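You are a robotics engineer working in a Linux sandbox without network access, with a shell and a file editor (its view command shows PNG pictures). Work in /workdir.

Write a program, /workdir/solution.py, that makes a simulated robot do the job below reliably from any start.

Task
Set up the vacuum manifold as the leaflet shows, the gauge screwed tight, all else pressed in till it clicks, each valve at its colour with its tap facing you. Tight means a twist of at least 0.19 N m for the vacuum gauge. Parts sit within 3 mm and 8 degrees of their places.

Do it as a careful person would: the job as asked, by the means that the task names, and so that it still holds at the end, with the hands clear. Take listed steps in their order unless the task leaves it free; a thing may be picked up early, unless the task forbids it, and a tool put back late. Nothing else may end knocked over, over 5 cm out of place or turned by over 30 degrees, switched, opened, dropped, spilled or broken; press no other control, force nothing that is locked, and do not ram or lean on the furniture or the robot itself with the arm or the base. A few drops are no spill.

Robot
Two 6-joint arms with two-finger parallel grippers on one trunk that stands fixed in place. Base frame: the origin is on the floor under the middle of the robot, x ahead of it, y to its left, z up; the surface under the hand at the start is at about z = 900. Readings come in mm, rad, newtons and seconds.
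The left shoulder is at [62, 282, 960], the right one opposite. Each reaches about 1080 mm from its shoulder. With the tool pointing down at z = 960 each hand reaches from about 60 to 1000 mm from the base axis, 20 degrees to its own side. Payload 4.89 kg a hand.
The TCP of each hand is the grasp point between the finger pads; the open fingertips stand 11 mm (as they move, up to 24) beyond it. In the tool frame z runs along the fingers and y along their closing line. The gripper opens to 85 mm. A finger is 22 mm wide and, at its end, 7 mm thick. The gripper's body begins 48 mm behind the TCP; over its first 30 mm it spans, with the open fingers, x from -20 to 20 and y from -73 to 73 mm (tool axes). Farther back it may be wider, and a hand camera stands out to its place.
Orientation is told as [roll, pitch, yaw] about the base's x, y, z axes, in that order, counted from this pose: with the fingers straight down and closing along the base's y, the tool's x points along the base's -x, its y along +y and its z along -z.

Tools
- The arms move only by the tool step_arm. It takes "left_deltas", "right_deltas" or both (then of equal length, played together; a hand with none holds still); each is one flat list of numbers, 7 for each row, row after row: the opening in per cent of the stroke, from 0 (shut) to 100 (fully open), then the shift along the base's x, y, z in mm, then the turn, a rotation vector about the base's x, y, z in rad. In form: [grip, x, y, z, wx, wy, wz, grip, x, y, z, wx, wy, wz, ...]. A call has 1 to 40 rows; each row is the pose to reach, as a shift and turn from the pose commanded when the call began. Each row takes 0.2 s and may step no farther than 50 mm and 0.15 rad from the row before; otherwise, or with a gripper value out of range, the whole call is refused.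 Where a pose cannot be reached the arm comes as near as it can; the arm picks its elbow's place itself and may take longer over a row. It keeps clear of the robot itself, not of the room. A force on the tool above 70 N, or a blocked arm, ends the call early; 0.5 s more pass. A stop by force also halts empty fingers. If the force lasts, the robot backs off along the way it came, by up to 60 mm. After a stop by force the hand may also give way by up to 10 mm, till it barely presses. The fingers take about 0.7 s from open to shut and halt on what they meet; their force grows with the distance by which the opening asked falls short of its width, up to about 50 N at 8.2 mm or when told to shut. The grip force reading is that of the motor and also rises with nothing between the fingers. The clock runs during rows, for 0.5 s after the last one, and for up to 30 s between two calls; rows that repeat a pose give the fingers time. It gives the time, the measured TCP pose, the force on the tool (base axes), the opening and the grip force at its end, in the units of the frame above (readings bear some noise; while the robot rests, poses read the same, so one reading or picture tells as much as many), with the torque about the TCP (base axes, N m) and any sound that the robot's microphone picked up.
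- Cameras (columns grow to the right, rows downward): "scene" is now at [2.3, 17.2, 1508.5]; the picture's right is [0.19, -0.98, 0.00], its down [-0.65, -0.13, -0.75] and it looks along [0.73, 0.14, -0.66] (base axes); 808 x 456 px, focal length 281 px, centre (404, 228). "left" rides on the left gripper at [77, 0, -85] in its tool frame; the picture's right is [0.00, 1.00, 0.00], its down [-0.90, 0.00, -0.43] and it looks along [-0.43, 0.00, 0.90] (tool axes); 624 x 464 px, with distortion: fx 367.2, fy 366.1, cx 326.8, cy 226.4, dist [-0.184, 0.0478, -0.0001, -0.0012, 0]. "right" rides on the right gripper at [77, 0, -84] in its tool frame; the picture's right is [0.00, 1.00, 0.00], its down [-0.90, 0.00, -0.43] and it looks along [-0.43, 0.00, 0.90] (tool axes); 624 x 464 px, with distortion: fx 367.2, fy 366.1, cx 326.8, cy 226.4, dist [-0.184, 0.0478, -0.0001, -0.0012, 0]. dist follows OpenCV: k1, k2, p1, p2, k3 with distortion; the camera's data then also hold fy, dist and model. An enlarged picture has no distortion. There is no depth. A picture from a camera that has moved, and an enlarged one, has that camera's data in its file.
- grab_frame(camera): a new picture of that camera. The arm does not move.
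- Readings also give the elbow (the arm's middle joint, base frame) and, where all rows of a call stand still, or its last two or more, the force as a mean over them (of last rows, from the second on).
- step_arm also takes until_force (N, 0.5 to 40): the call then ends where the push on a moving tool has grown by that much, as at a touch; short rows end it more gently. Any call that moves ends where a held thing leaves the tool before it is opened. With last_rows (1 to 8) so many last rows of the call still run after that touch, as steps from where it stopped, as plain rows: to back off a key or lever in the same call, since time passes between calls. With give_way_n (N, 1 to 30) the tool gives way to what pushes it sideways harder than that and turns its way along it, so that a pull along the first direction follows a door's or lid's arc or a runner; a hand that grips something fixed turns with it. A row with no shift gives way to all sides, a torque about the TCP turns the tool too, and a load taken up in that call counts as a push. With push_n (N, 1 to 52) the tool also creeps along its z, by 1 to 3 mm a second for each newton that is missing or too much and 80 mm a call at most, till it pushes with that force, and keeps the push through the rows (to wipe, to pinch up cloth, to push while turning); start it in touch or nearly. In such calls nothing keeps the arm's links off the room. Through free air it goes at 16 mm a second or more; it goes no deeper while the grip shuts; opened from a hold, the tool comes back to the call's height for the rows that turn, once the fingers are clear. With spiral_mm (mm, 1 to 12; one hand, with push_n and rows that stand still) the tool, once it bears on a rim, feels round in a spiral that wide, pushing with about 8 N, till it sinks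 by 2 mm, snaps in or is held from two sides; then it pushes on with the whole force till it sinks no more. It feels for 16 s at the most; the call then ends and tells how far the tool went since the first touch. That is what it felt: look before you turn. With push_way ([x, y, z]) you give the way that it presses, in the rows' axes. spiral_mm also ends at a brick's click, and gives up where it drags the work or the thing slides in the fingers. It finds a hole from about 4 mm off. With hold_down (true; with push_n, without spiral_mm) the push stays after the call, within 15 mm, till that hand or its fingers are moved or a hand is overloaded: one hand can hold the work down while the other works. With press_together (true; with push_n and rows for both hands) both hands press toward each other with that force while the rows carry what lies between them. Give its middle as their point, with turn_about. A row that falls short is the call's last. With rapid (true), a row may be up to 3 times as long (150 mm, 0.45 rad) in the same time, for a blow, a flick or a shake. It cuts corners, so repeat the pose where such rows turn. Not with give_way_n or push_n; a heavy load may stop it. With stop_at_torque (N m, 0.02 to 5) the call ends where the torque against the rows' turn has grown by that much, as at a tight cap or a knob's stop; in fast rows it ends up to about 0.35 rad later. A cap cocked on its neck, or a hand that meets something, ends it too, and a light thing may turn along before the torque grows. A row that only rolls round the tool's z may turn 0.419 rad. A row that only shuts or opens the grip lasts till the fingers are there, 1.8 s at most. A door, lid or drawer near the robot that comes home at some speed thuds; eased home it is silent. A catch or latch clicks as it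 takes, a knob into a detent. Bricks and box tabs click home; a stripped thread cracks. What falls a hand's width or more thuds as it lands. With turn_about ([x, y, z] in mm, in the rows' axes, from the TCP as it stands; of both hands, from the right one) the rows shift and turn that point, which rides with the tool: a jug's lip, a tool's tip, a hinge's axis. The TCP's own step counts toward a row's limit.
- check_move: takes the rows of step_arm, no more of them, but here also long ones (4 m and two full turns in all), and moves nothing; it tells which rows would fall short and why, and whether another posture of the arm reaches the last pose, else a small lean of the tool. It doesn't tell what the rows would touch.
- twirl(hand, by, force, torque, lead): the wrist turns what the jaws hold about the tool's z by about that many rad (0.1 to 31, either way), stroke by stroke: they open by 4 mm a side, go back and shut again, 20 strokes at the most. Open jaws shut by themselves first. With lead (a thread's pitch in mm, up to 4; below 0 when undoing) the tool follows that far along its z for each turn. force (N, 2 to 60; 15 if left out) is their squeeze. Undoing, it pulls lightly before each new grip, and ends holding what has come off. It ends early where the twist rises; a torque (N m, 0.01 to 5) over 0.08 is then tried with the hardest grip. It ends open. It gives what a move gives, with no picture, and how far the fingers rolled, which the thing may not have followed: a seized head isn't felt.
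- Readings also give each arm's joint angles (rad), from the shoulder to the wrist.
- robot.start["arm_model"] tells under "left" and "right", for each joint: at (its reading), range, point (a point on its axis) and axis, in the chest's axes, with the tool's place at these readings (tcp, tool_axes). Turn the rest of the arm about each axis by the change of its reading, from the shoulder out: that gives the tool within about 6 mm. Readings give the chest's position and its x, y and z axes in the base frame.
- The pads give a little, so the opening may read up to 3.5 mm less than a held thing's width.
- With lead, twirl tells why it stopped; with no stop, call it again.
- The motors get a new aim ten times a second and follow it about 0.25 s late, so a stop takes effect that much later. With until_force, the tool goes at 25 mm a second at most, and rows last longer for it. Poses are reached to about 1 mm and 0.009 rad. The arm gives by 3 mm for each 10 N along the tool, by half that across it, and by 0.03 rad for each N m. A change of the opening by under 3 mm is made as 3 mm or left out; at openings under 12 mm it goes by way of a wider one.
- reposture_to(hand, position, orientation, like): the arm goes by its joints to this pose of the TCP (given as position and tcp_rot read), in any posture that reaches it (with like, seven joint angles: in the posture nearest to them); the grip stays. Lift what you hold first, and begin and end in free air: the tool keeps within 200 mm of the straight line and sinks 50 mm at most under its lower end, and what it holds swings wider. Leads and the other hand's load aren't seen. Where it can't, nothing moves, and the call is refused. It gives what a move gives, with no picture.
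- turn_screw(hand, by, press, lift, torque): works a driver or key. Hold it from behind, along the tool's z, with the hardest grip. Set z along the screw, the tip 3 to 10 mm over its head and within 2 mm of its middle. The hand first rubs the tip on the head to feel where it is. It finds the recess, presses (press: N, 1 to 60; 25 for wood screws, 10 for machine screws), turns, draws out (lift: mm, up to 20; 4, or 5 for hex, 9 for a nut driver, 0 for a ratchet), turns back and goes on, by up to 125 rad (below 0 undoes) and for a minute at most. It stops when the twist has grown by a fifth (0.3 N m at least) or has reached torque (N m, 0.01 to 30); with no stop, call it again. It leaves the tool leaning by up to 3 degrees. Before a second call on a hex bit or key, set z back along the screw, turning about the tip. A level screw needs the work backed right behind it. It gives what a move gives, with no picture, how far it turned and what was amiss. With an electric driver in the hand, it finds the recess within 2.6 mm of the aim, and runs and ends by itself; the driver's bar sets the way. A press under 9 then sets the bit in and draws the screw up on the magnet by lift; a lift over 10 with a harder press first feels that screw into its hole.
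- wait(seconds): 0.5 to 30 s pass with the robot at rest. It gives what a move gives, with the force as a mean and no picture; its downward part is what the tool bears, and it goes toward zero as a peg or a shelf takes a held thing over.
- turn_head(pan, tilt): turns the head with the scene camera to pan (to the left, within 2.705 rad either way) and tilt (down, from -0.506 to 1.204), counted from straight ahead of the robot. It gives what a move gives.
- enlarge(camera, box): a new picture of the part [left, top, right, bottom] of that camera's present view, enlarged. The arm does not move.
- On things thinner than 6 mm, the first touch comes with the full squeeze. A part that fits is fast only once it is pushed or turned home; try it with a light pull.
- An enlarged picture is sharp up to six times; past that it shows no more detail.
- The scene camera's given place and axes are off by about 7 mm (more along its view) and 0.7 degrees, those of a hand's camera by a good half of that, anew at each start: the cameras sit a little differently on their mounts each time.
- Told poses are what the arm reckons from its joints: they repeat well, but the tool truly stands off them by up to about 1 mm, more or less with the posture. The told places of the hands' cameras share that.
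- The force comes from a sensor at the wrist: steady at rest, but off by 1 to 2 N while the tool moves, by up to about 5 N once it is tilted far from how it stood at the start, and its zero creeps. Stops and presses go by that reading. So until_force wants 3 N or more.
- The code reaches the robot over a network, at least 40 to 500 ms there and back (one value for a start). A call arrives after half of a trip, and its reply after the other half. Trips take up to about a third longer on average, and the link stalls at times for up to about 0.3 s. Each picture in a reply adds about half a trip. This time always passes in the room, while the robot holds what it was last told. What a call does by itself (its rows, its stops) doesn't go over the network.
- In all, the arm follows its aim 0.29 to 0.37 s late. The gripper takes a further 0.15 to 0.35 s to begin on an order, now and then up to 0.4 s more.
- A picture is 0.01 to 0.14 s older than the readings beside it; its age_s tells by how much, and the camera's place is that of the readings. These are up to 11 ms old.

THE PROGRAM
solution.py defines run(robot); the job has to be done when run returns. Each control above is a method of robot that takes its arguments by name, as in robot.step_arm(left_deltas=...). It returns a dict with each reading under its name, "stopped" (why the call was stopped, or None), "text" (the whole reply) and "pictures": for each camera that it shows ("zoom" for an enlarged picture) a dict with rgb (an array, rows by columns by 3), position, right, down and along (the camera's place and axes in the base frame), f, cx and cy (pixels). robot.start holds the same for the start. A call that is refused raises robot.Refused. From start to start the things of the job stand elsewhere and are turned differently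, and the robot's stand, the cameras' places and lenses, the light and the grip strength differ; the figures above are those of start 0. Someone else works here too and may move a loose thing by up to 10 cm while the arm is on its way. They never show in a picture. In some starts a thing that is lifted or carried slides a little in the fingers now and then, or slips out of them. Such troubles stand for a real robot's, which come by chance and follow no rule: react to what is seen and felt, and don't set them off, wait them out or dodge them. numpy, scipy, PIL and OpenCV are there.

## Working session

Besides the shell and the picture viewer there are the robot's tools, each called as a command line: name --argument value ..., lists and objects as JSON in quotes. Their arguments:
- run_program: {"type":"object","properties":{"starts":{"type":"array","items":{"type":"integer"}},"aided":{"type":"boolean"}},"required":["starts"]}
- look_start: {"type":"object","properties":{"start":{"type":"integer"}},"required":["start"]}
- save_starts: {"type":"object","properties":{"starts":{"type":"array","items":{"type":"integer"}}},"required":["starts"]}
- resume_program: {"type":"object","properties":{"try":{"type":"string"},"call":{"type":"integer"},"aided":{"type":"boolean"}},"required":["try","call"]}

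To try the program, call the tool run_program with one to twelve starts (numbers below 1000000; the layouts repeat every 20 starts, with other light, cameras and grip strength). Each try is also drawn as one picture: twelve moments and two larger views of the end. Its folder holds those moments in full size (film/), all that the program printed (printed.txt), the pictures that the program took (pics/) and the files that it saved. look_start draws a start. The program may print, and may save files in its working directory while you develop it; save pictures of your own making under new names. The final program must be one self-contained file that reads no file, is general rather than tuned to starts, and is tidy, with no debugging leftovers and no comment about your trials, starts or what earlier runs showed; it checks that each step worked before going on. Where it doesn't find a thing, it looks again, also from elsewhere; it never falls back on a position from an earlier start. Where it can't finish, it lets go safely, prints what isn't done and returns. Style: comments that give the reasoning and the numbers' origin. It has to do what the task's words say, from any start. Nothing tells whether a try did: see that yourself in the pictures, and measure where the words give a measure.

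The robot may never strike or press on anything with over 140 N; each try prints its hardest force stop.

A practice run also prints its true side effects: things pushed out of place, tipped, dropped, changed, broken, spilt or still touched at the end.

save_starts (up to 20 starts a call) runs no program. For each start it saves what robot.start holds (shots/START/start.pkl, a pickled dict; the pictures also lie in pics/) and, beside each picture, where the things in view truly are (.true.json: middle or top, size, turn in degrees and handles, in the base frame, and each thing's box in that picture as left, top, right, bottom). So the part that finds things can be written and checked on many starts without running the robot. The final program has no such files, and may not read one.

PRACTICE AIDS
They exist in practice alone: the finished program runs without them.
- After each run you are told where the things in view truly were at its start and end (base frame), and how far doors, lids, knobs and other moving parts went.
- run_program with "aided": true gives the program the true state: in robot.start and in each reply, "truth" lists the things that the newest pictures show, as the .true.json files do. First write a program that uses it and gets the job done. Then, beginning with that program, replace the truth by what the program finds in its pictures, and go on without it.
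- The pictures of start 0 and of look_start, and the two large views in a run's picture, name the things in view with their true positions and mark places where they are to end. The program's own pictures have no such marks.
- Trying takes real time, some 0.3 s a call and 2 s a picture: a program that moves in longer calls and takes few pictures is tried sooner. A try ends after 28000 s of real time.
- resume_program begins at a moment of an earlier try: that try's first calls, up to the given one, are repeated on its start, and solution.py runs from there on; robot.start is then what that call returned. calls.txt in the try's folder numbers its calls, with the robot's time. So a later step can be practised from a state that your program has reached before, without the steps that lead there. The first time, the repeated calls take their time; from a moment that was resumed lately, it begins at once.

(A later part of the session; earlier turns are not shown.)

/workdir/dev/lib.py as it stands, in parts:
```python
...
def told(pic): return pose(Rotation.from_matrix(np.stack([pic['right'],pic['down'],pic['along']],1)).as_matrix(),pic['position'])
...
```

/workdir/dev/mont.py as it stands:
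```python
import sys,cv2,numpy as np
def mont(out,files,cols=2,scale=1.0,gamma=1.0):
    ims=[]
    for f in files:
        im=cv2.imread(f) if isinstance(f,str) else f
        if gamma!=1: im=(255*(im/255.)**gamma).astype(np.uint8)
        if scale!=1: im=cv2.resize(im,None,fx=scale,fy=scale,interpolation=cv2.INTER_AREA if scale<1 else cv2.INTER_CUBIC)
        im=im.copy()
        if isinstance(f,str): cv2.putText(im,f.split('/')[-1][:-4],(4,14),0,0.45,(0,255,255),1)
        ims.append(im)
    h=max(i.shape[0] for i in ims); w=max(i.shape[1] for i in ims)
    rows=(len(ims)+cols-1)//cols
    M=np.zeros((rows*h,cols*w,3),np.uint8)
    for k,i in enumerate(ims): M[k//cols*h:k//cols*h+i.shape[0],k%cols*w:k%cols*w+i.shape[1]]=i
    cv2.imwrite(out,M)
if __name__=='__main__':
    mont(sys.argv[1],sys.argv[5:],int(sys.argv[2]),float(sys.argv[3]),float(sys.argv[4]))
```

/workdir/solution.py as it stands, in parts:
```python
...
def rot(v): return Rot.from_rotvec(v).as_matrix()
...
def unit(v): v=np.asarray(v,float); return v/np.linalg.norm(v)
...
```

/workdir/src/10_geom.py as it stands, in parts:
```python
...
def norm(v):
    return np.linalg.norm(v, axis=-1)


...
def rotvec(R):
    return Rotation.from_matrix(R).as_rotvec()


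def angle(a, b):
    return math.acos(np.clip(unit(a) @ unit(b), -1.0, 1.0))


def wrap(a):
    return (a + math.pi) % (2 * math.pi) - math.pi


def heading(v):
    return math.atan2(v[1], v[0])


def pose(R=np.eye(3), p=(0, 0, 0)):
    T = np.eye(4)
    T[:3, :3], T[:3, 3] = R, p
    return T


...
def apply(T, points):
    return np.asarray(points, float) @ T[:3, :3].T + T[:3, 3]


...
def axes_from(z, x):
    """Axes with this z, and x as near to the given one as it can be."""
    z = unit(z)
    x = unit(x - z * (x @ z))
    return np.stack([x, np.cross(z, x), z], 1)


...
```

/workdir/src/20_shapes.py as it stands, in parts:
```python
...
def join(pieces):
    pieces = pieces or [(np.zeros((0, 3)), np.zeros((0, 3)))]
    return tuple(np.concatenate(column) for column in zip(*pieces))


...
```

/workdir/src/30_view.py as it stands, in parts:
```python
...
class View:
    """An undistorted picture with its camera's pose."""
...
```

```bash
cd /workdir; cat runs/006_start0/pics/039_zoom.json; echo; cat runs/006_start0/pics/010_right.json; echo; sed -n 1,60p dev/e3.py; cat > /tmp/a.py <<'E'
exec(open('dev/lib.py').read())
L=pickle.load(open('runs/005_start0/log.pkl','rb'))
for e in L:
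    T=pose(e['R'],e['p']); M=inv(T)@told(e['pic'])
    print(e['tag'],e['h'],round(e['w'],1),M[:3,3],rotvec(M[:3,:3])*57.3,round(e['pic']['f']),round(e['pic']['cx']),round(e['pic']['cy']))
E
python3 /tmp/a.py
```

```text
{"position": [620.9, 388.4, 1123.7], "right": [-1.0, 0.0008, 0.0033], "down": [0.0021, 0.9032, 0.4292], "along": [-0.0026, 0.4292, -0.9032], "f": 1361.0, "cx": 310.6, "cy": 23.9, "age_s": 0.022}
{"position": [580.8, -249.4, 1123.8], "right": [-0.0018, 1.0, -0.0011], "down": [0.9032, 0.0022, 0.4293], "along": [0.4293, -0.0002, -0.9032], "f": 367.2, "cx": 326.8, "cy": 226.4, "fy": 366.1, "dist": [-0.184, 0.0478, -0.0001, -0.0012, 0], "model": "radial", "age_s": 0.047}
def zoom(b,h,P,half,log,tag):
    p,R=b.pose(h)
    c=dict(position=p+R@np.array([77,0,-85.]),right=R@CAMR[:,0],down=R@CAMR[:,1],along=R@CAMR[:,2],f=b.cam[h]['f'],fy=b.cam[h]['fy'],cx=b.cam[h]['cx'],cy=b.cam[h]['cy'],dist=b.cam[h]['dist'])
    u,v=project(c,P)[0]; w=max(52,c['f']*half/np.linalg.norm(P-c['position']))
    box=np.array([u-w,v-w*.7436,u+w,v+w*.7436]); box=np.clip(box,0,[624,464,624,464])
    q=b.pic(h,box); log.append(dict(tag=tag,h=h,pic=q,p=p,R=R,box=box,w=b.last[h+'_gripper_width'],q=b.last[h+'_joint angles']))
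def run(robot):
    b=B(robot); b.cam=robot.start['pictures']; log=[]
    T={t['name']:np.array(t['centre']) for t in robot.start['truth']}
    M=T['vacuum manifold']+[0,0,25]
    for h,o,park in (('right','left',[450,500,1250]),('left','right',[450,-450,1250])):
        b.move(o,park,R0)
        b.move(h,[M[0]-60,M[1],1150],R0)
        for az,el,d in ((0,1.13,260),(0,1.55,220),(0,0.8,240),(1.57,1.13,230),(0.8,1.4,330),(-0.8,0.9,230),(-1.57,1.13,230),(-1.57,1.5,230)):
            p,R=look_pose(M,d,az,el)
            r=b.move(h,p,R,hold=2)
            zoom(b,h,M,125,log,'man')
            if h=='right' and d in(220,240):
                zoom(b,h,M+[4,20,0],25,log,'port')
        b.move(h,[M[0]-60,M[1],1150],R0)
        b.move(h,[M[0]-200,M[1],1050],R0)
        for g in (100,50,17,0):
            r=b.move(h,grip=g,hold=6); p,R=b.pose(h)
            zoom(b,h,p+R@np.array([0,0,5]),25+g*.4,log,'fing')
        b.move(h,[M[0]-60,M[1],1200],R0,grip=100)
    pickle.dump(log,open('log.pkl','wb'))
man right 85.3 [ 76.6  -1.  -84.7] [-19.88 -19.96  88.28] 594 311 232
man right 85.3 [ 76.4   -1.42 -84.4 ] [-19.77 -19.99  88.33] 505 313 220
port right 85.3 [ 76.44  -1.42 -84.49] [-19.77 -20.    88.33] 2143 128 160
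man right 85.3 [ 76.19  -1.22 -84.65] [-19.82 -19.94  88.32] 540 308 228
port right 85.3 [ 76.22  -1.22 -84.56] [-19.82 -19.93  88.31] 2140 123 198
man right 85.3 [ 78.12  -0.28 -84.71] [-19.97 -19.89  88.39] 517 312 229
man right 85.3 [ 78.02  -1.54 -84.42] [-19.98 -19.72  88.26] 689 314 247
man right 85.3 [ 75.32  -0.8  -84.45] [-19.97 -19.99  88.22] 515 310 226
man right 85.3 [ 75.4    0.29 -84.5 ] [-20.03 -20.16  88.27] 516 313 231
man right 85.3 [ 75.65   0.64 -85.19] [-19.92 -20.15  88.26] 515 310 229
fing right 85.3 [ 76.02  -1.37 -84.72] [-19.85 -19.92  88.34] 493 310 82
fing right 42.4 [ 76.02  -1.37 -84.72] [-19.85 -19.92  88.33] 740 311 12
fing right 14.3 [ 76.02  -1.37 -84.72] [-19.85 -19.92  88.33] 1071 311 -72
fing right 0.0 [ 76.02  -1.37 -84.72] [-19.85 -19.91  88.33] 1373 311 -151
man left 85.3 [ 77.    0.4 -84.3] [-19.86 -19.98  88.28] 592 312 231
man left 85.3 [ 76.55   0.48 -84.27] [-19.8  -19.98  88.28] 489 309 228
man left 85.3 [ 77.17   0.1  -84.25] [-19.89 -19.92  88.21] 542 311 230
man left 85.3 [ 76.57   0.15 -83.95] [-19.96 -19.89  88.34] 516 312 230
man left 85.3 [ 76.31  -0.04 -84.09] [-19.96 -19.88  88.22] 775 309 228
man left 85.3 [ 76.98   0.22 -83.9 ] [-19.96 -20.03  88.21] 518 313 229
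man left 85.3 [ 77.04  -0.33 -84.39] [-20.05 -20.09  88.21] 514 312 228
man left 85.3 [ 76.98  -0.03 -84.27] [-20.04 -20.14  88.33] 516 312 231
fing left 85.3 [ 76.7    0.24 -84.3 ] [-19.84 -19.92  88.27] 493 310 82
fing left 42.9 [ 76.7    0.24 -84.3 ] [-19.84 -19.92  88.27] 740 311 12
fing left 14.0 [ 76.7    0.24 -84.3 ] [-19.84 -19.92  88.27] 1071 311 -72
fing left 0.0 [ 76.7    0.24 -84.3 ] [-19.84 -19.92  88.27] 1373 311 -151
```

```bash
cd /workdir
cat > src/40_arm.py <<'E'
# ---------------------------------------------------------------------------
# The arms: reach, motion, fingers and cameras.
# ---------------------------------------------------------------------------
STROKE = 85.3
# The hand camera as it is meant to sit; Hand.mount holds how it really sits.
MOUNT = pose(axes_from(vec(-0.43, 0, 0.903), Y), (77, 0, -84.3))


class Trouble(Exception):
    """A step didn't work; the caller may look again and retry."""


class Link:
    """The robot's controls, with the newest readings kept."""

    def __init__(self, robot):
        self.robot, self.start, self.readings = robot, robot.start, dict(robot.start)

    def call(self, name, **arguments):
        try:
            reply = getattr(self.robot, name)(**arguments)
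        except self.robot.Refused as reason:
            raise Trouble(f"{name} was refused: {reason}")
        self.readings.update(reply)
        return reply


class Chain:
    """One arm's kinematics, from the model that the robot gives."""

    def __init__(self, start, side):
        model = start["arm_model"][side]
        self.used = [i for i, (low, high) in enumerate(model["range"]) if high > low]
        chest = pose(np.array(start["chest axes"], float).T, start["chest position"])
        self.home = np.array(model["at"])[self.used]
        self.range = np.array(model["range"])[self.used]
        self.points = apply(chest, np.array(model["point"])[self.used])
        self.axes = unit(np.array(model["axis"])[self.used] @ chest[:3, :3].T)
        self.tool = chest @ pose(np.array(model["tool_axes"]).T, model["tcp"])
        self.roll_sense = np.sign(self.axes[5] @ self.tool[:3, 2])

    def forward(self, joints):
        """The tool's pose, and each joint's point and axis."""
        T, points, axes = np.eye(4), [], []
        for point, axis, change in zip(self.points, self.axes, joints - self.home):
            points.append(apply(T, point))
            axes.append(T[:3, :3] @ axis)
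            R = rot(axis * change)
            T = T @ pose(R, point - R @ point)
        return T @ self.tool, np.array(points), np.array(axes)

    def solve(self, goal):
        """Joint angles for a pose, in the posture of the start, or None.  The last
        joint only rolls the tool, so five joints place and aim it first."""
        joints = self.home.copy()
        for _ in range(40):
            T, points, axes = self.forward(joints)
            # 200 mm per rad weighs the aim like the position: it is the hand's length.
            error = np.r_[goal[:3, 3] - T[:3, 3], 200 * (goal[:3, 2] - T[:3, 2])]
            if norm(error) < 0.5:
                roll = heading(T[:3, :3].T @ goal[:3, 0])
                joints[5] = wrap(joints[5] + self.roll_sense * roll)
                return joints
            J = np.c_[np.cross(axes, T[:3, 3] - points), 200 * np.cross(axes, T[:3, 2])][:5].T
            change = np.linalg.solve(J.T @ J + 25 * np.eye(5), J.T @ error)
            joints[:5] += change * min(1, 0.4 / np.abs(change).max())
        return None

    def reaches(self, goal):
        """Whether a pose is reached with room to spare: the model is good to 6 mm,
        which an elbow bent by 0.3 rad covers, and a wrist near straight would flip."""
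        joints = self.solve(goal)
        return (joints is not None and joints[2] > 0.3 and math.sin(joints[4]) > 0.35
                and np.all(np.abs(joints - self.range.mean(1)) < np.ptp(self.range, axis=1) / 2 - 0.1))


class Hand:
    def __init__(self, link, side):
        self.link, self.side = link, side
        self.chain = Chain(link.start, side)
        self.lens = link.start["pictures"][side]
        self.mount = MOUNT
        self.aim = self.tool  # the pose last commanded: rows count from it
        self.opening = STROKE

    def read(self, name):
        return np.array(self.link.readings[f"{self.side}_{name}"], float)

    @property
    def tool(self):
        return pose(Rotation.from_euler("xyz", self.read("tcp_rot")).as_matrix() @ DOWN,
                    self.read("position"))

    @property
    def width(self):
        return float(self.read("gripper_width"))

    def play(self, poses, **options):
        """One call of step_arm through these poses."""
        grip, rows = float(np.clip(100 * self.opening / STROKE, 0, 100)), []
        for T in poses:
            rows += [grip, *(T[:3, 3] - self.aim[:3, 3]), *rotvec(T[:3, :3] @ self.aim[:3, :3].T)]
        reply = self.link.call("step_arm", **{f"{self.side}_deltas": [float(v) for v in rows]},
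                               **options)
        self.aim = self.tool if reply["stopped"] else poses[-1]
        return reply

    def path(self, goal, stride):
        """Poses along the straight way to a goal.  The tool rolls the way round
        that keeps the last joint inside its range."""
        start = self.aim
        axis = np.cross(start[:3, 2], goal[:3, 2])
        swing = unit(axis) * angle(start[:3, 2], goal[:3, 2])
        unrolled = rot(swing) @ start[:3, :3]
        roll = heading(unrolled.T @ goal[:3, 0])
        joints = self.chain.solve(goal)
        if joints is not None:
            needed = self.chain.roll_sense * (joints[5] - self.read("joint angles")[-1])
            roll += 2 * math.pi * round((needed - roll) / (2 * math.pi))
        way = goal[:3, 3] - start[:3, 3]
        count = max(1, math.ceil(norm(way) / stride), math.ceil(math.hypot(norm(swing), roll) / 0.135))
        return [pose(rot(t * swing) @ start[:3, :3] @ rot(t * roll * Z), start[:3, 3] + t * way)
                for t in np.arange(1, count + 1) / count]

    def move(self, goal, stride=40.0, settle=1):
        """Go through free air; `stride` is mm per row of 0.2 s."""
        poses = self.path(goal, stride) + [goal] * settle
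        for first in range(0, len(poses), 22):  # 22 rows stay under half a turn
            reply = self.play(poses[first:first + 22])
            if reply["stopped"]:
                raise Trouble(f"the {self.side} arm was stopped: {reply['stopped']}")
        if norm(self.tool[:3, 3] - goal[:3, 3]) > 5:
            self.aim = self.tool
            raise Trouble(f"the {self.side} arm fell short of its goal")

    def feel(self, goal, force):
        """Go slowly, and stop at a touch.  Tells whether there was one."""
        poses = self.path(goal, max(4.0, norm(goal[:3, 3] - self.aim[:3, 3]) / 36))
        return bool(self.play(poses + [goal], until_force=force)["stopped"])

    def grip(self, opening):
        self.opening = opening
        self.play([self.aim] * 2)

    def look(self, at=None, span=None):
        """A picture from the hand's camera, whole or `span` mm wide about a point."""
        height, width = self.lens["rgb"].shape[:2]
        box = vec(0, 0, width, height)
        if at is not None:
            point = apply(inv(self.tool @ self.mount), at)
            flat = point[:2] / max(point[2], 30)
            pixel = (vec(self.lens["cx"], self.lens["cy"])
                     + self.lens["f"] * flat * (1 + self.lens["dist"][0] * min(flat @ flat, 0.6)))
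            # Past six times there is no more detail.
            half = box[2:] / 2 * np.clip(self.lens["f"] * span / max(point[2], 30) / width, 1 / 6, 1)
            pixel = np.clip(pixel, half, box[2:] - half)
            box = np.r_[pixel - half, pixel + half]
        reply = self.link.call("enlarge", camera=self.side, box=box.tolist())
        return View(reply["pictures"]["zoom"], self.tool @ self.mount)


def upright(point, yaw=0.0):
    """Tool pose with the fingers straight down; at yaw 0 the camera is on the robot's side."""
    return pose(rot(yaw * Z) @ DOWN, point)


E
cat > dev/build.py <<'E'
import glob,sys
# python3 dev/build.py [extra files]: src/*.py (+ extras) -> solution.py
open('/workdir/solution.py','w').write(''.join(open(f).read() for f in sorted(glob.glob('/workdir/src/*.py'))+sys.argv[1:]).rstrip()+'\n')
E
cat > dev/d1.py <<'E'
import pickle
def run(robot):
    link=Link(robot); L,R=Hand(link,'left'),Hand(link,'right'); log=[]
    def shot(h,tag,at=None,span=None):
        h.look(at,span); p=link.readings['pictures']['zoom']
        log.append(dict(tag=tag,h=h.side,pic=p,T=h.tool,w=h.width,truth=link.readings.get('truth')))
    T={t['name']:np.array(t['centre']) for t in robot.start['truth']}
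    c=T['manifold tray'] if 'manifold tray' in T else T['valve holder']-[0,300,0]
    cx,cy=c[:2]
    R.move(upright(vec(450,-300,1200))); 
    L.move(upright(vec(cx-230,cy+200,1180)))
    for h in (L,R):
        for w in (60,14):
            h.grip(w); shot(h,'pads',apply(h.tool,vec(0,0,5)),w+60)
        h.grip(STROKE)
    L.move(upright(vec(cx-130,cy+250,1250))); shot(L,'high')
    L.move(upright(vec(cx-60,cy+290,1180))); shot(L,'survey')
    things=[t for t in link.readings['truth'] if t['name'].endswith(('valve','stopper')) and t['centre'][1]>cy+150]
    for t in things: shot(L,'zoom '+t['name'],np.array(t['centre']),110)
    L.move(upright(vec(cx-60,cy+20,1180))); shot(L,'middle')
    for t in [t for t in link.readings['truth'] if t['name'].endswith(('valve','stopper')) and t['centre'][1]<=cy+150]: shot(L,'zoom '+t['name'],np.array(t['centre']),110)
    L.move(upright(vec(cx-200,cy+250,1200)))
    R.move(upright(vec(cx-60,cy-280,1160))); shot(R,'rack'); shot(R,'rackzoom',vec(cx,cy-305,970),200)
    pickle.dump(log,open('log.pkl','wb'))
E
python3 dev/build.py dev/d1.py; cat > /tmp/a.py <<'E'
exec(open('dev/lib.py').read())
s=pickle.load(open('shots/0/start.pkl','rb'))
for side in ('left','right'):
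    c=Chain(s,side); T=pose(DOWN,s[side+'_position']); t=time.time(); print(c.solve(T),c.home,c.roll_sense,time.time()-t)
    for p,y in (((600,100,1000),0),((600,100,1000),2),((800,295,1000),0),((850,0,1000),-2),((430,0,930),0)):
        t=time.time(); print(side,p,y,c.solve(upright(vec(*p),y)),c.reaches(upright(vec(*p),y)),round(time.time()-t,4))
print(MOUNT)
E
python3 /tmp/a.py
```

```text
[-0.01 -0.16  1.53  1.37  1.57 -0.01] [-0.01 -0.16  1.53  1.37  1.57 -0.01] -1.0 0.00029540061950683594
left (600, 100, 1000) 0 [0.32 0.33 1.55 1.88 1.57 0.32] True 0.0015
left (600, 100, 1000) 2 [0.32 0.33 1.55 1.88 1.57 2.32] True 0.0012
left (800, 295, 1000) 0 [-0.01  0.63  1.09  1.73  1.57 -0.01] True 0.0014
left (850, 0, 1000) -2 None False 0.0113
left (430, 0, 930) 0 [0.61 0.25 1.85 2.1  1.57 0.61] True 0.0016
[ 0.5  -0.09  1.32  1.23  1.57  0.5 ] [ 0.5  -0.09  1.32  1.23  1.57  0.5 ] 1.0 0.0001087188720703125
right (600, 100, 1000) 0 [0.59 0.63 1.1  1.73 1.57 0.59] True 0.0014
right (600, 100, 1000) 2 [ 0.59  0.63  1.1   1.73  1.57 -1.41] True 0.0014
right (800, 295, 1000) 0 None False 0.0113
right (850, 0, 1000) -2 None False 0.0112
right (430, 0, 930) 0 [0.61 0.25 1.85 2.1  1.57 0.61] True 0.0014
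[[  0.    -0.9   -0.43  77.  ]
 [  1.     0.     0.     0.  ]
 [  0.    -0.43   0.9  -84.3 ]
 [  0.     0.     0.     1.  ]]
```

run_program --starts '[20,21,22,23,24,25,26,27,28,29]' --aided true

```text
start 20: the program ran to its end; ended at 34 s after 28 calls; force stops 0; side effects: none; picture: runs/010_start20/film.png
truly, at the start (base frame, mm): vacuum gauge middle [657.0, -248.0, 950.0], turned -90.0 degrees; luer stopper middle [635.0, 515.0, 911.0], turned 25.0 degrees; luer stopper middle [709.0, 73.0, 911.0], turned -106.0 degrees; red luer valve middle [661.0, 306.0, 912.0], turned -45.0 degrees; yellow luer valve middle [617.0, 465.0, 931.0], turned -90.0 degrees; green luer valve middle [687.0, 465.0, 931.0], turned -90.0 degrees; blue luer valve middle [557.0, 349.0, 912.0], turned 72.0 degrees; binding column middle [622.0, -140.0, 942.0], turned -90.0 degrees; binding column middle [622.0, -190.0, 942.0], turned -90.0 degrees; binding column middle [692.0, -140.0, 942.0], turned -90.0 degrees; binding column middle [692.0, -190.0, 942.0], turned -90.0 degrees; vacuum manifold middle [607.0, 108.0, 934.0], turned -90.0 degrees; column holder middle [657.0, -190.0, 921.0], turned -90.0 degrees; manifold tray middle [657.0, 110.0, 906.0], turned -90.0 degrees; valve holder middle [657.0, 410.0, 912.0], turned -90.0 degrees
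truly, at the end (base frame, mm): vacuum gauge middle [657.0, -248.0, 950.0], turned -90.0 degrees; luer stopper middle [635.0, 515.0, 911.0], turned 25.0 degrees; luer stopper middle [709.0, 73.0, 911.0], turned -106.0 degrees; red luer valve middle [661.0, 306.0, 912.0], turned -45.0 degrees; yellow luer valve middle [617.0, 465.0, 931.0], turned -90.0 degrees; green luer valve middle [687.0, 465.0, 931.0], turned -90.0 degrees; blue luer valve middle [557.0, 349.0, 912.0], turned 72.0 degrees; binding column middle [622.0, -140.0, 942.0], turned -90.0 degrees; binding column middle [622.0, -190.0, 942.0], turned -90.0 degrees; binding column middle [692.0, -140.0, 942.0], turned -90.0 degrees; binding column middle [692.0, -190.0, 942.0], turned -90.0 degrees; column holder middle [657.0, -190.0, 921.0], turned -90.0 degrees; valve holder middle [657.0, 410.0, 912.0], turned -90.0 degrees; vacuum manifold middle [607.0, 108.0, 934.0], turned -90.0 degrees; manifold tray middle [657.0, 110.0, 906.0], turned -90.0 degrees

start 21: the program ran to its end; ended at 26 s after 28 calls; force stops 0; side effects: none; picture: runs/010_start21/film.png
truly, at the start (base frame, mm): vacuum gauge middle [757.0, -298.0, 950.0], turned -90.0 degrees; luer stopper middle [664.0, 447.0, 911.0], turned 16.0 degrees; red luer valve middle [787.0, 360.0, 931.0], turned -90.0 degrees; yellow luer valve middle [644.0, 382.0, 912.0], turned 16.0 degrees; green luer valve middle [787.0, 415.0, 931.0], turned -90.0 degrees; blue luer valve middle [642.0, 287.0, 912.0], turned 41.0 degrees; binding column middle [722.0, -190.0, 942.0], turned -90.0 degrees; binding column middle [722.0, -240.0, 942.0], turned -90.0 degrees; binding column middle [792.0, -190.0, 942.0],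 turned -90.0 degrees; binding column middle [792.0, -240.0, 942.0], turned -90.0 degrees; vacuum manifold middle [707.0, 58.0, 934.0], turned -90.0 degrees; valve holder middle [757.0, 360.0, 912.0], turned -90.0 degrees; manifold tray middle [757.0, 60.0, 906.0], turned -90.0 degrees; column holder middle [757.0, -240.0, 921.0], turned -90.0 degrees
truly, at the end (base frame, mm): vacuum gauge middle [757.0, -298.0, 950.0], turned -90.0 degrees; luer stopper middle [664.0, 447.0, 911.0], turned 16.0 degrees; luer stopper middle [789.0, 50.0, 911.0], turned -91.0 degrees; red luer valve middle [787.0, 360.0, 931.0], turned -90.0 degrees; yellow luer valve middle [644.0, 382.0, 912.0], turned 16.0 degrees; green luer valve middle [787.0, 415.0, 931.0], turned -90.0 degrees; blue luer valve middle [642.0, 287.0, 912.0], turned 41.0 degrees; binding column middle [722.0, -190.0, 942.0], turned -90.0 degrees; binding column middle [722.0, -240.0, 942.0], turned -90.0 degrees; binding column middle [792.0, -190.0, 942.0], turned -90.0 degrees; binding column middle [792.0, -240.0, 942.0], turned -90.0 degrees; column holder middle [757.0, -240.0, 921.0], turned -90.0 degrees; valve holder middle [757.0, 360.0, 912.0], turned -90.0 degrees; vacuum manifold middle [707.0, 58.0, 934.0], turned -90.0 degrees; manifold tray middle [757.0, 60.0, 906.0], turned -90.0 degrees

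start 22: the program crashed; ended at 0 s after 0 calls; force stops 0; side effects: none; picture: runs/010_start22/film.png
truly, at the start (base frame, mm): vacuum gauge middle [807.0, -248.0, 950.0], turned -90.0 degrees; luer stopper middle [897.0, 372.0, 911.0], turned 74.0 degrees; luer stopper middle [835.0, 73.0, 911.0], turned -40.0 degrees; red luer valve middle [819.0, 316.0, 912.0], turned -135.0 degrees; yellow luer valve middle [679.0, 452.0, 912.0], turned -21.0 degrees; green luer valve middle [814.0, 505.0, 912.0], turned -112.0 degrees; blue luer valve middle [728.0, 367.0, 912.0], turned 83.0 degrees; binding column middle [772.0, -140.0, 942.0], turned -90.0 degrees; binding column middle [772.0, -190.0, 942.0], turned -90.0 degrees; binding column middle [842.0, -140.0, 942.0], turned -90.0 degrees; binding column middle [842.0, -190.0, 942.0], turned -90.0 degrees
truly, at the end (base frame, mm): vacuum gauge middle [807.0, -248.0, 950.0], turned -90.0 degrees; luer stopper middle [897.0, 372.0, 911.0], turned 74.0 degrees; luer stopper middle [835.0, 73.0, 911.0], turned -40.0 degrees; red luer valve middle [819.0, 316.0, 912.0], turned -135.0 degrees; yellow luer valve middle [679.0, 452.0, 912.0], turned -21.0 degrees; green luer valve middle [814.0, 505.0, 912.0], turned -112.0 degrees; blue luer valve middle [728.0, 367.0, 912.0], turned 83.0 degrees; binding column middle [772.0, -140.0, 942.0], turned -90.0 degrees; binding column middle [772.0, -190.0, 942.0], turned -90.0 degrees; binding column middle [842.0, -140.0, 942.0], turned -90.0 degrees; binding column middle [842.0, -190.0, 942.0], turned -90.0 degrees
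Traceback (most recent call last):
  File "solution.py", line 513, in run
    c=T['manifold tray'] if 'manifold tray' in T else T['valve holder']-[0,300,0]
                                                      ~^^^^^^^^^^^^^^^^
KeyError: 'valve holder'

start 23: the program ran to its end; ended at 28 s after 28 calls; force stops 0; side effects: none; picture: runs/010_start23/film.png
truly, at the start (base frame, mm): vacuum gauge middle [757.0, -198.0, 950.0], turned -90.0 degrees; luer stopper middle [877.0, 452.0, 911.0], turned -121.0 degrees; luer stopper middle [823.0, 442.0, 911.0], turned -8.0 degrees; red luer valve middle [851.0, 358.0, 912.0], turned -59.0 degrees; yellow luer valve middle [718.0, 515.0, 931.0], turned -90.0 degrees; green luer valve middle [842.0, 518.0, 912.0], turned 132.0 degrees; blue luer valve middle [690.0, 452.0, 917.0], turned -144.0 degrees; binding column middle [722.0, -90.0, 942.0], turned -90.0 degrees; binding column middle [722.0, -140.0, 942.0], turned -90.0 degrees; binding column middle [792.0, -90.0, 942.0], turned -90.0 degrees; binding column middle [792.0, -140.0, 942.0], turned -90.0 degrees; vacuum manifold middle [707.0, 158.0, 934.0], turned -90.0 degrees; valve holder middle [757.0, 460.0, 912.0], turned -90.0 degrees; manifold tray middle [757.0, 160.0, 906.0], turned -90.0 degrees
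truly, at the end (base frame, mm): vacuum gauge middle [757.0, -198.0, 950.0], turned -90.0 degrees; luer stopper middle [877.0, 452.0, 911.0], turned -121.0 degrees; luer stopper middle [823.0, 442.0, 911.0], turned -8.0 degrees; red luer valve middle [851.0, 358.0, 912.0], turned -59.0 degrees; yellow luer valve middle [718.0, 515.0, 931.0], turned -90.0 degrees; green luer valve middle [842.0, 518.0, 912.0], turned 132.0 degrees; blue luer valve middle [690.0, 452.0, 917.0], turned -144.0 degrees; binding column middle [722.0, -90.0, 942.0], turned -90.0 degrees; binding column middle [722.0, -140.0, 942.0], turned -90.0 degrees; binding column middle [792.0, -90.0, 942.0], turned -90.0 degrees; binding column middle [792.0, -140.0, 942.0], turned -90.0 degrees; column holder middle [757.0, -140.0, 921.0], turned -90.0 degrees; valve holder middle [757.0, 460.0, 912.0], turned -90.0 degrees; vacuum manifold middle [707.0, 158.0, 934.0], turned -90.0 degrees; manifold tray middle [757.0, 160.0, 906.0], turned -90.0 degrees

start 24: the program ran to its end; ended at 27 s after 28 calls; force stops 0; side effects: none; picture: runs/010_start24/film.png
truly, at the start (base frame, mm): vacuum gauge middle [707.0, -298.0, 950.0], turned -90.0 degrees; luer stopper middle [827.0, 0.0, 911.0], turned -125.0 degrees; luer stopper middle [836.0, 359.0, 911.0], turned 136.0 degrees; red luer valve middle [826.0, 293.0, 912.0], turned 1.0 degrees; yellow luer valve middle [681.0, 454.0, 912.0], turned 91.0 degrees; green luer valve middle [812.0, 465.0, 916.0], turned -65.0 degrees; blue luer valve middle [667.0, 360.0, 931.0], turned -90.0 degrees; binding column middle [672.0, -190.0, 942.0], turned -90.0 degrees; binding column middle [672.0, -240.0, 942.0], turned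 -90.0 degrees; binding column middle [742.0, -190.0, 942.0], turned -90.0 degrees; binding column middle [742.0, -240.0, 942.0], turned -90.0 degrees; column holder middle [707.0, -240.0, 921.0], turned -90.0 degrees; vacuum manifold middle [657.0, 58.0, 934.0], turned -90.0 degrees; valve holder middle [707.0, 360.0, 912.0], turned -90.0 degrees; manifold tray middle [707.0, 60.0, 906.0], turned -90.0 degrees
truly, at the end (base frame, mm): vacuum gauge middle [707.0, -298.0, 950.0], turned -90.0 degrees; luer stopper middle [827.0, 0.0, 911.0], turned -125.0 degrees; luer stopper middle [836.0, 359.0, 911.0], turned 136.0 degrees; red luer valve middle [826.0, 293.0, 912.0], turned 1.0 degrees; yellow luer valve middle [681.0, 454.0, 912.0], turned 91.0 degrees; green luer valve middle [812.0, 465.0, 916.0], turned -65.0 degrees; blue luer valve middle [667.0, 360.0, 931.0], turned -90.0 degrees; binding column middle [672.0, -190.0, 942.0], turned -90.0 degrees; binding column middle [672.0, -240.0, 942.0], turned -90.0 degrees; binding column middle [742.0, -190.0, 942.0], turned -90.0 degrees; binding column middle [742.0, -240.0, 942.0], turned -90.0 degrees; column holder middle [707.0, -240.0, 921.0], turned -90.0 degrees; valve holder middle [707.0, 360.0, 912.0], turned -90.0 degrees; vacuum manifold middle [657.0, 58.0, 934.0], turned -90.0 degrees; manifold tray middle [707.0, 60.0, 906.0], turned -90.0 degrees

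start 25: the program ran to its end; ended at 39 s after 28 calls; force stops 0; side effects: none; picture: runs/010_start25/film.png
truly, at the start (base frame, mm): vacuum gauge middle [707.0, -248.0, 950.0], turned -90.0 degrees; luer stopper middle [770.0, 35.0, 911.0], turned -121.0 degrees; red luer valve middle [737.0, 410.0, 931.0], turned -90.0 degrees; yellow luer valve middle [627.0, 486.0, 912.0], turned 5.0 degrees; green luer valve middle [742.0, 513.0, 916.0], turned -138.0 degrees; blue luer valve middle [607.0, 431.0, 912.0], turned 154.0 degrees; binding column middle [672.0, -140.0, 942.0], turned -90.0 degrees; binding column middle [672.0, -190.0, 942.0], turned -90.0 degrees; binding column middle [742.0, -140.0, 942.0], turned -90.0 degrees; binding column middle [742.0, -190.0, 942.0], turned -90.0 degrees; vacuum manifold middle [657.0, 108.0, 934.0], turned -90.0 degrees; valve holder middle [707.0, 410.0, 912.0], turned -90.0 degrees; manifold tray middle [707.0, 110.0, 906.0], turned -90.0 degrees
truly, at the end (base frame, mm): vacuum gauge middle [707.0, -248.0, 950.0], turned -90.0 degrees; luer stopper middle [770.0, 35.0, 911.0], turned -121.0 degrees; luer stopper middle [743.0, 134.0, 911.0], turned -3.0 degrees; red luer valve middle [737.0, 410.0, 931.0], turned -90.0 degrees; yellow luer valve middle [627.0, 486.0, 912.0], turned 5.0 degrees; green luer valve middle [742.0, 513.0, 916.0], turned -138.0 degrees; blue luer valve middle [607.0, 431.0, 912.0], turned 154.0 degrees; binding column middle [672.0, -140.0, 942.0], turned -90.0 degrees; binding column middle [672.0, -190.0, 942.0], turned -90.0 degrees; binding column middle [742.0, -140.0, 942.0], turned -90.0 degrees; binding column middle [742.0, -190.0, 942.0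], turned -90.0 degrees; column holder middle [707.0, -190.0, 921.0], turned -90.0 degrees; valve holder middle [707.0, 410.0, 912.0], turned -90.0 degrees; vacuum manifold middle [657.0, 108.0, 934.0], turned -90.0 degrees; manifold tray middle [707.0, 110.0, 906.0], turned -90.0 degrees

start 26: the program ran to its end; ended at 26 s after 28 calls; force stops 0; side effects: none; picture: runs/010_start26/film.png
truly, at the start (base frame, mm): vacuum gauge middle [707.0, -298.0, 950.0], turned -90.0 degrees; luer stopper middle [580.0, 365.0, 911.0], turned -143.0 degrees; luer stopper middle [831.0, 325.0, 911.0], turned -14.0 degrees; red luer valve middle [778.0, 387.0, 912.0], turned 175.0 degrees; yellow luer valve middle [632.0, 466.0, 916.0], turned -64.0 degrees; green luer valve middle [759.0, 452.0, 912.0], turned 112.0 degrees; blue luer valve middle [624.0, 299.0, 912.0], turned 148.0 degrees; binding column middle [672.0, -190.0, 942.0], turned -90.0 degrees; binding column middle [672.0, -240.0, 942.0], turned -90.0 degrees; binding column middle [742.0, -190.0, 942.0], turned -90.0 degrees; binding column middle [742.0, -240.0, 942.0], turned -90.0 degrees; vacuum manifold middle [657.0, 58.0, 934.0], turned -90.0 degrees; valve holder middle [707.0, 360.0, 912.0], turned -90.0 degrees; manifold tray middle [707.0, 60.0, 906.0], turned -90.0 degrees; column holder middle [707.0, -240.0, 921.0], turned -90.0 degrees
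truly, at the end (base frame, mm): vacuum gauge middle [707.0, -298.0, 950.0], turned -90.0 degrees; luer stopper middle [580.0, 365.0, 911.0], turned -143.0 degrees; luer stopper middle [831.0, 325.0, 911.0], turned -14.0 degrees; red luer valve middle [778.0, 387.0, 912.0], turned 175.0 degrees; yellow luer valve middle [632.0, 466.0, 916.0], turned -64.0 degrees; green luer valve middle [759.0, 452.0, 912.0], turned 112.0 degrees; blue luer valve middle [624.0, 299.0, 912.0], turned 148.0 degrees; binding column middle [672.0, -190.0, 942.0], turned -90.0 degrees; binding column middle [672.0, -240.0, 942.0], turned -90.0 degrees; binding column middle [742.0, -190.0, 942.0], turned -90.0 degrees; binding column middle [742.0, -240.0, 942.0], turned -90.0 degrees; column holder middle [707.0, -240.0, 921.0], turned -90.0 degrees; valve holder middle [707.0, 360.0, 912.0], turned -90.0 degrees; vacuum manifold middle [657.0, 58.0, 934.0], turned -90.0 degrees; manifold tray middle [707.0, 60.0, 906.0], turned -90.0 degrees

start 27: the program ran to its end; ended at 26 s after 28 calls; force stops 0; side effects: none; picture: runs/010_start27/film.png
truly, at the start (base frame, mm): vacuum gauge middle [657.0, -298.0, 950.0], turned -90.0 degrees; luer stopper middle [567.0, 298.0, 911.0], turned 95.0 degrees; luer stopper middle [776.0, 322.0, 911.0], turned 49.0 degrees; red luer valve middle [687.0, 266.0, 912.0], turned -69.0 degrees; yellow luer valve middle [632.0, 452.0, 912.0], turned -57.0 degrees; green luer valve middle [734.0, 413.0, 912.0], turned 149.0 degrees; blue luer valve middle [617.0, 360.0, 931.0], turned -90.0 degrees; binding column middle [622.0, -190.0, 942.0], turned -90.0 degrees; binding column middle [622.0, -240.0, 942.0],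 turned -90.0 degrees; binding column middle [692.0, -190.0, 942.0], turned -90.0 degrees; binding column middle [692.0, -240.0, 942.0], turned -90.0 degrees; vacuum manifold middle [607.0, 58.0, 934.0], turned -90.0 degrees; valve holder middle [657.0, 360.0, 912.0], turned -90.0 degrees; manifold tray middle [657.0, 60.0, 906.0], turned -90.0 degrees; column holder middle [657.0, -240.0, 921.0], turned -90.0 degrees
truly, at the end (base frame, mm): vacuum gauge middle [657.0, -298.0, 950.0], turned -90.0 degrees; luer stopper middle [567.0, 298.0, 911.0], turned 95.0 degrees; luer stopper middle [776.0, 322.0, 911.0], turned 49.0 degrees; red luer valve middle [687.0, 266.0, 912.0], turned -69.0 degrees; yellow luer valve middle [632.0, 452.0, 912.0], turned -57.0 degrees; green luer valve middle [734.0, 413.0, 912.0], turned 149.0 degrees; blue luer valve middle [617.0, 360.0, 931.0], turned -90.0 degrees; binding column middle [622.0, -190.0, 942.0], turned -90.0 degrees; binding column middle [622.0, -240.0, 942.0], turned -90.0 degrees; binding column middle [692.0, -190.0, 942.0], turned -90.0 degrees; binding column middle [692.0, -240.0, 942.0], turned -90.0 degrees; column holder middle [657.0, -240.0, 921.0], turned -90.0 degrees; valve holder middle [657.0, 360.0, 912.0], turned -90.0 degrees; vacuum manifold middle [607.0, 58.0, 934.0], turned -90.0 degrees; manifold tray middle [657.0, 60.0, 906.0], turned -90.0 degrees

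start 28: the program crashed; ended at 0 s after 0 calls; force stops 0; side effects: none; picture: runs/010_start28/film.png
truly, at the start (base frame, mm): vacuum gauge middle [807.0, -248.0, 950.0], turned -90.0 degrees; luer stopper middle [857.0, 87.0, 911.0], turned -112.0 degrees; luer stopper middle [786.0, 504.0, 911.0], turned 64.0 degrees; red luer valve middle [835.0, 305.0, 912.0], turned -52.0 degrees; yellow luer valve middle [695.0, 453.0, 912.0], turned -91.0 degrees; green luer valve middle [880.0, 438.0, 912.0], turned 177.0 degrees; blue luer valve middle [729.0, 300.0, 912.0], turned 33.0 degrees; binding column middle [772.0, -140.0, 942.0], turned -90.0 degrees; binding column middle [772.0, -190.0, 942.0], turned -90.0 degrees; binding column middle [842.0, -140.0, 942.0], turned -90.0 degrees; binding column middle [842.0, -190.0, 942.0], turned -90.0 degrees
truly, at the end (base frame, mm): vacuum gauge middle [807.0, -248.0, 950.0], turned -90.0 degrees; luer stopper middle [857.0, 87.0, 911.0], turned -112.0 degrees; luer stopper middle [786.0, 504.0, 911.0], turned 64.0 degrees; red luer valve middle [835.0, 305.0, 912.0], turned -52.0 degrees; yellow luer valve middle [695.0, 453.0, 912.0], turned -91.0 degrees; green luer valve middle [880.0, 438.0, 912.0], turned 177.0 degrees; blue luer valve middle [729.0, 300.0, 912.0], turned 33.0 degrees; binding column middle [772.0, -140.0, 942.0], turned -90.0 degrees; binding column middle [772.0, -190.0, 942.0], turned -90.0 degrees; binding column middle [842.0, -140.0, 942.0], turned -90.0 degrees; binding column middle [842.0, -190.0, 942.0], turned -90.0 degrees
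Traceback (most recent call last):
  File "solution.py", line 513, in run
    c=T['manifold tray'] if 'manifold tray' in T else T['valve holder']-[0,300,0]
                                                      ~^^^^^^^^^^^^^^^^
KeyError: 'valve holder'

start 29: the program ran to its end; ended at 25 s after 28 calls; force stops 0; side effects: none; picture: runs/010_start29/film.png
truly, at the start (base frame, mm): vacuum gauge middle [707.0, -298.0, 950.0], turned -90.0 degrees; luer stopper middle [765.0, 44.0, 911.0], turned 148.0 degrees; luer stopper middle [591.0, 287.0, 911.0], turned -165.0 degrees; red luer valve middle [782.0, 320.0, 912.0], turned 155.0 degrees; yellow luer valve middle [644.0, 446.0, 912.0], turned 155.0 degrees; green luer valve middle [798.0, 382.0, 912.0], turned 78.0 degrees; blue luer valve middle [684.0, 259.0, 912.0], turned 173.0 degrees; binding column middle [672.0, -190.0, 942.0], turned -90.0 degrees; binding column middle [672.0, -240.0, 942.0], turned -90.0 degrees; binding column middle [742.0, -190.0, 942.0], turned -90.0 degrees; binding column middle [742.0, -240.0, 942.0], turned -90.0 degrees; vacuum manifold middle [657.0, 58.0, 934.0], turned -90.0 degrees; column holder middle [707.0, -240.0, 921.0], turned -90.0 degrees; valve holder middle [707.0, 360.0, 912.0], turned -90.0 degrees; manifold tray middle [707.0, 60.0, 906.0], turned -90.0 degrees
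truly, at the end (base frame, mm): vacuum gauge middle [707.0, -298.0, 950.0], turned -90.0 degrees; luer stopper middle [765.0, 44.0, 911.0], turned 148.0 degrees; luer stopper middle [591.0, 287.0, 911.0], turned -165.0 degrees; red luer valve middle [782.0, 320.0, 912.0], turned 155.0 degrees; yellow luer valve middle [644.0, 446.0, 912.0], turned 155.0 degrees; green luer valve middle [798.0, 382.0, 912.0], turned 78.0 degrees; blue luer valve middle [684.0, 259.0, 912.0], turned 173.0 degrees; binding column middle [672.0, -190.0, 942.0], turned -90.0 degrees; binding column middle [672.0, -240.0, 942.0], turned -90.0 degrees; binding column middle [742.0, -190.0, 942.0], turned -90.0 degrees; binding column middle [742.0, -240.0, 942.0], turned -90.0 degrees; column holder middle [707.0, -240.0, 921.0], turned -90.0 degrees; valve holder middle [707.0, 360.0, 912.0], turned -90.0 degrees; vacuum manifold middle [657.0, 58.0, 934.0], turned -90.0 degrees; manifold tray middle [707.0, 60.0, 906.0], turned -90.0 degrees
```

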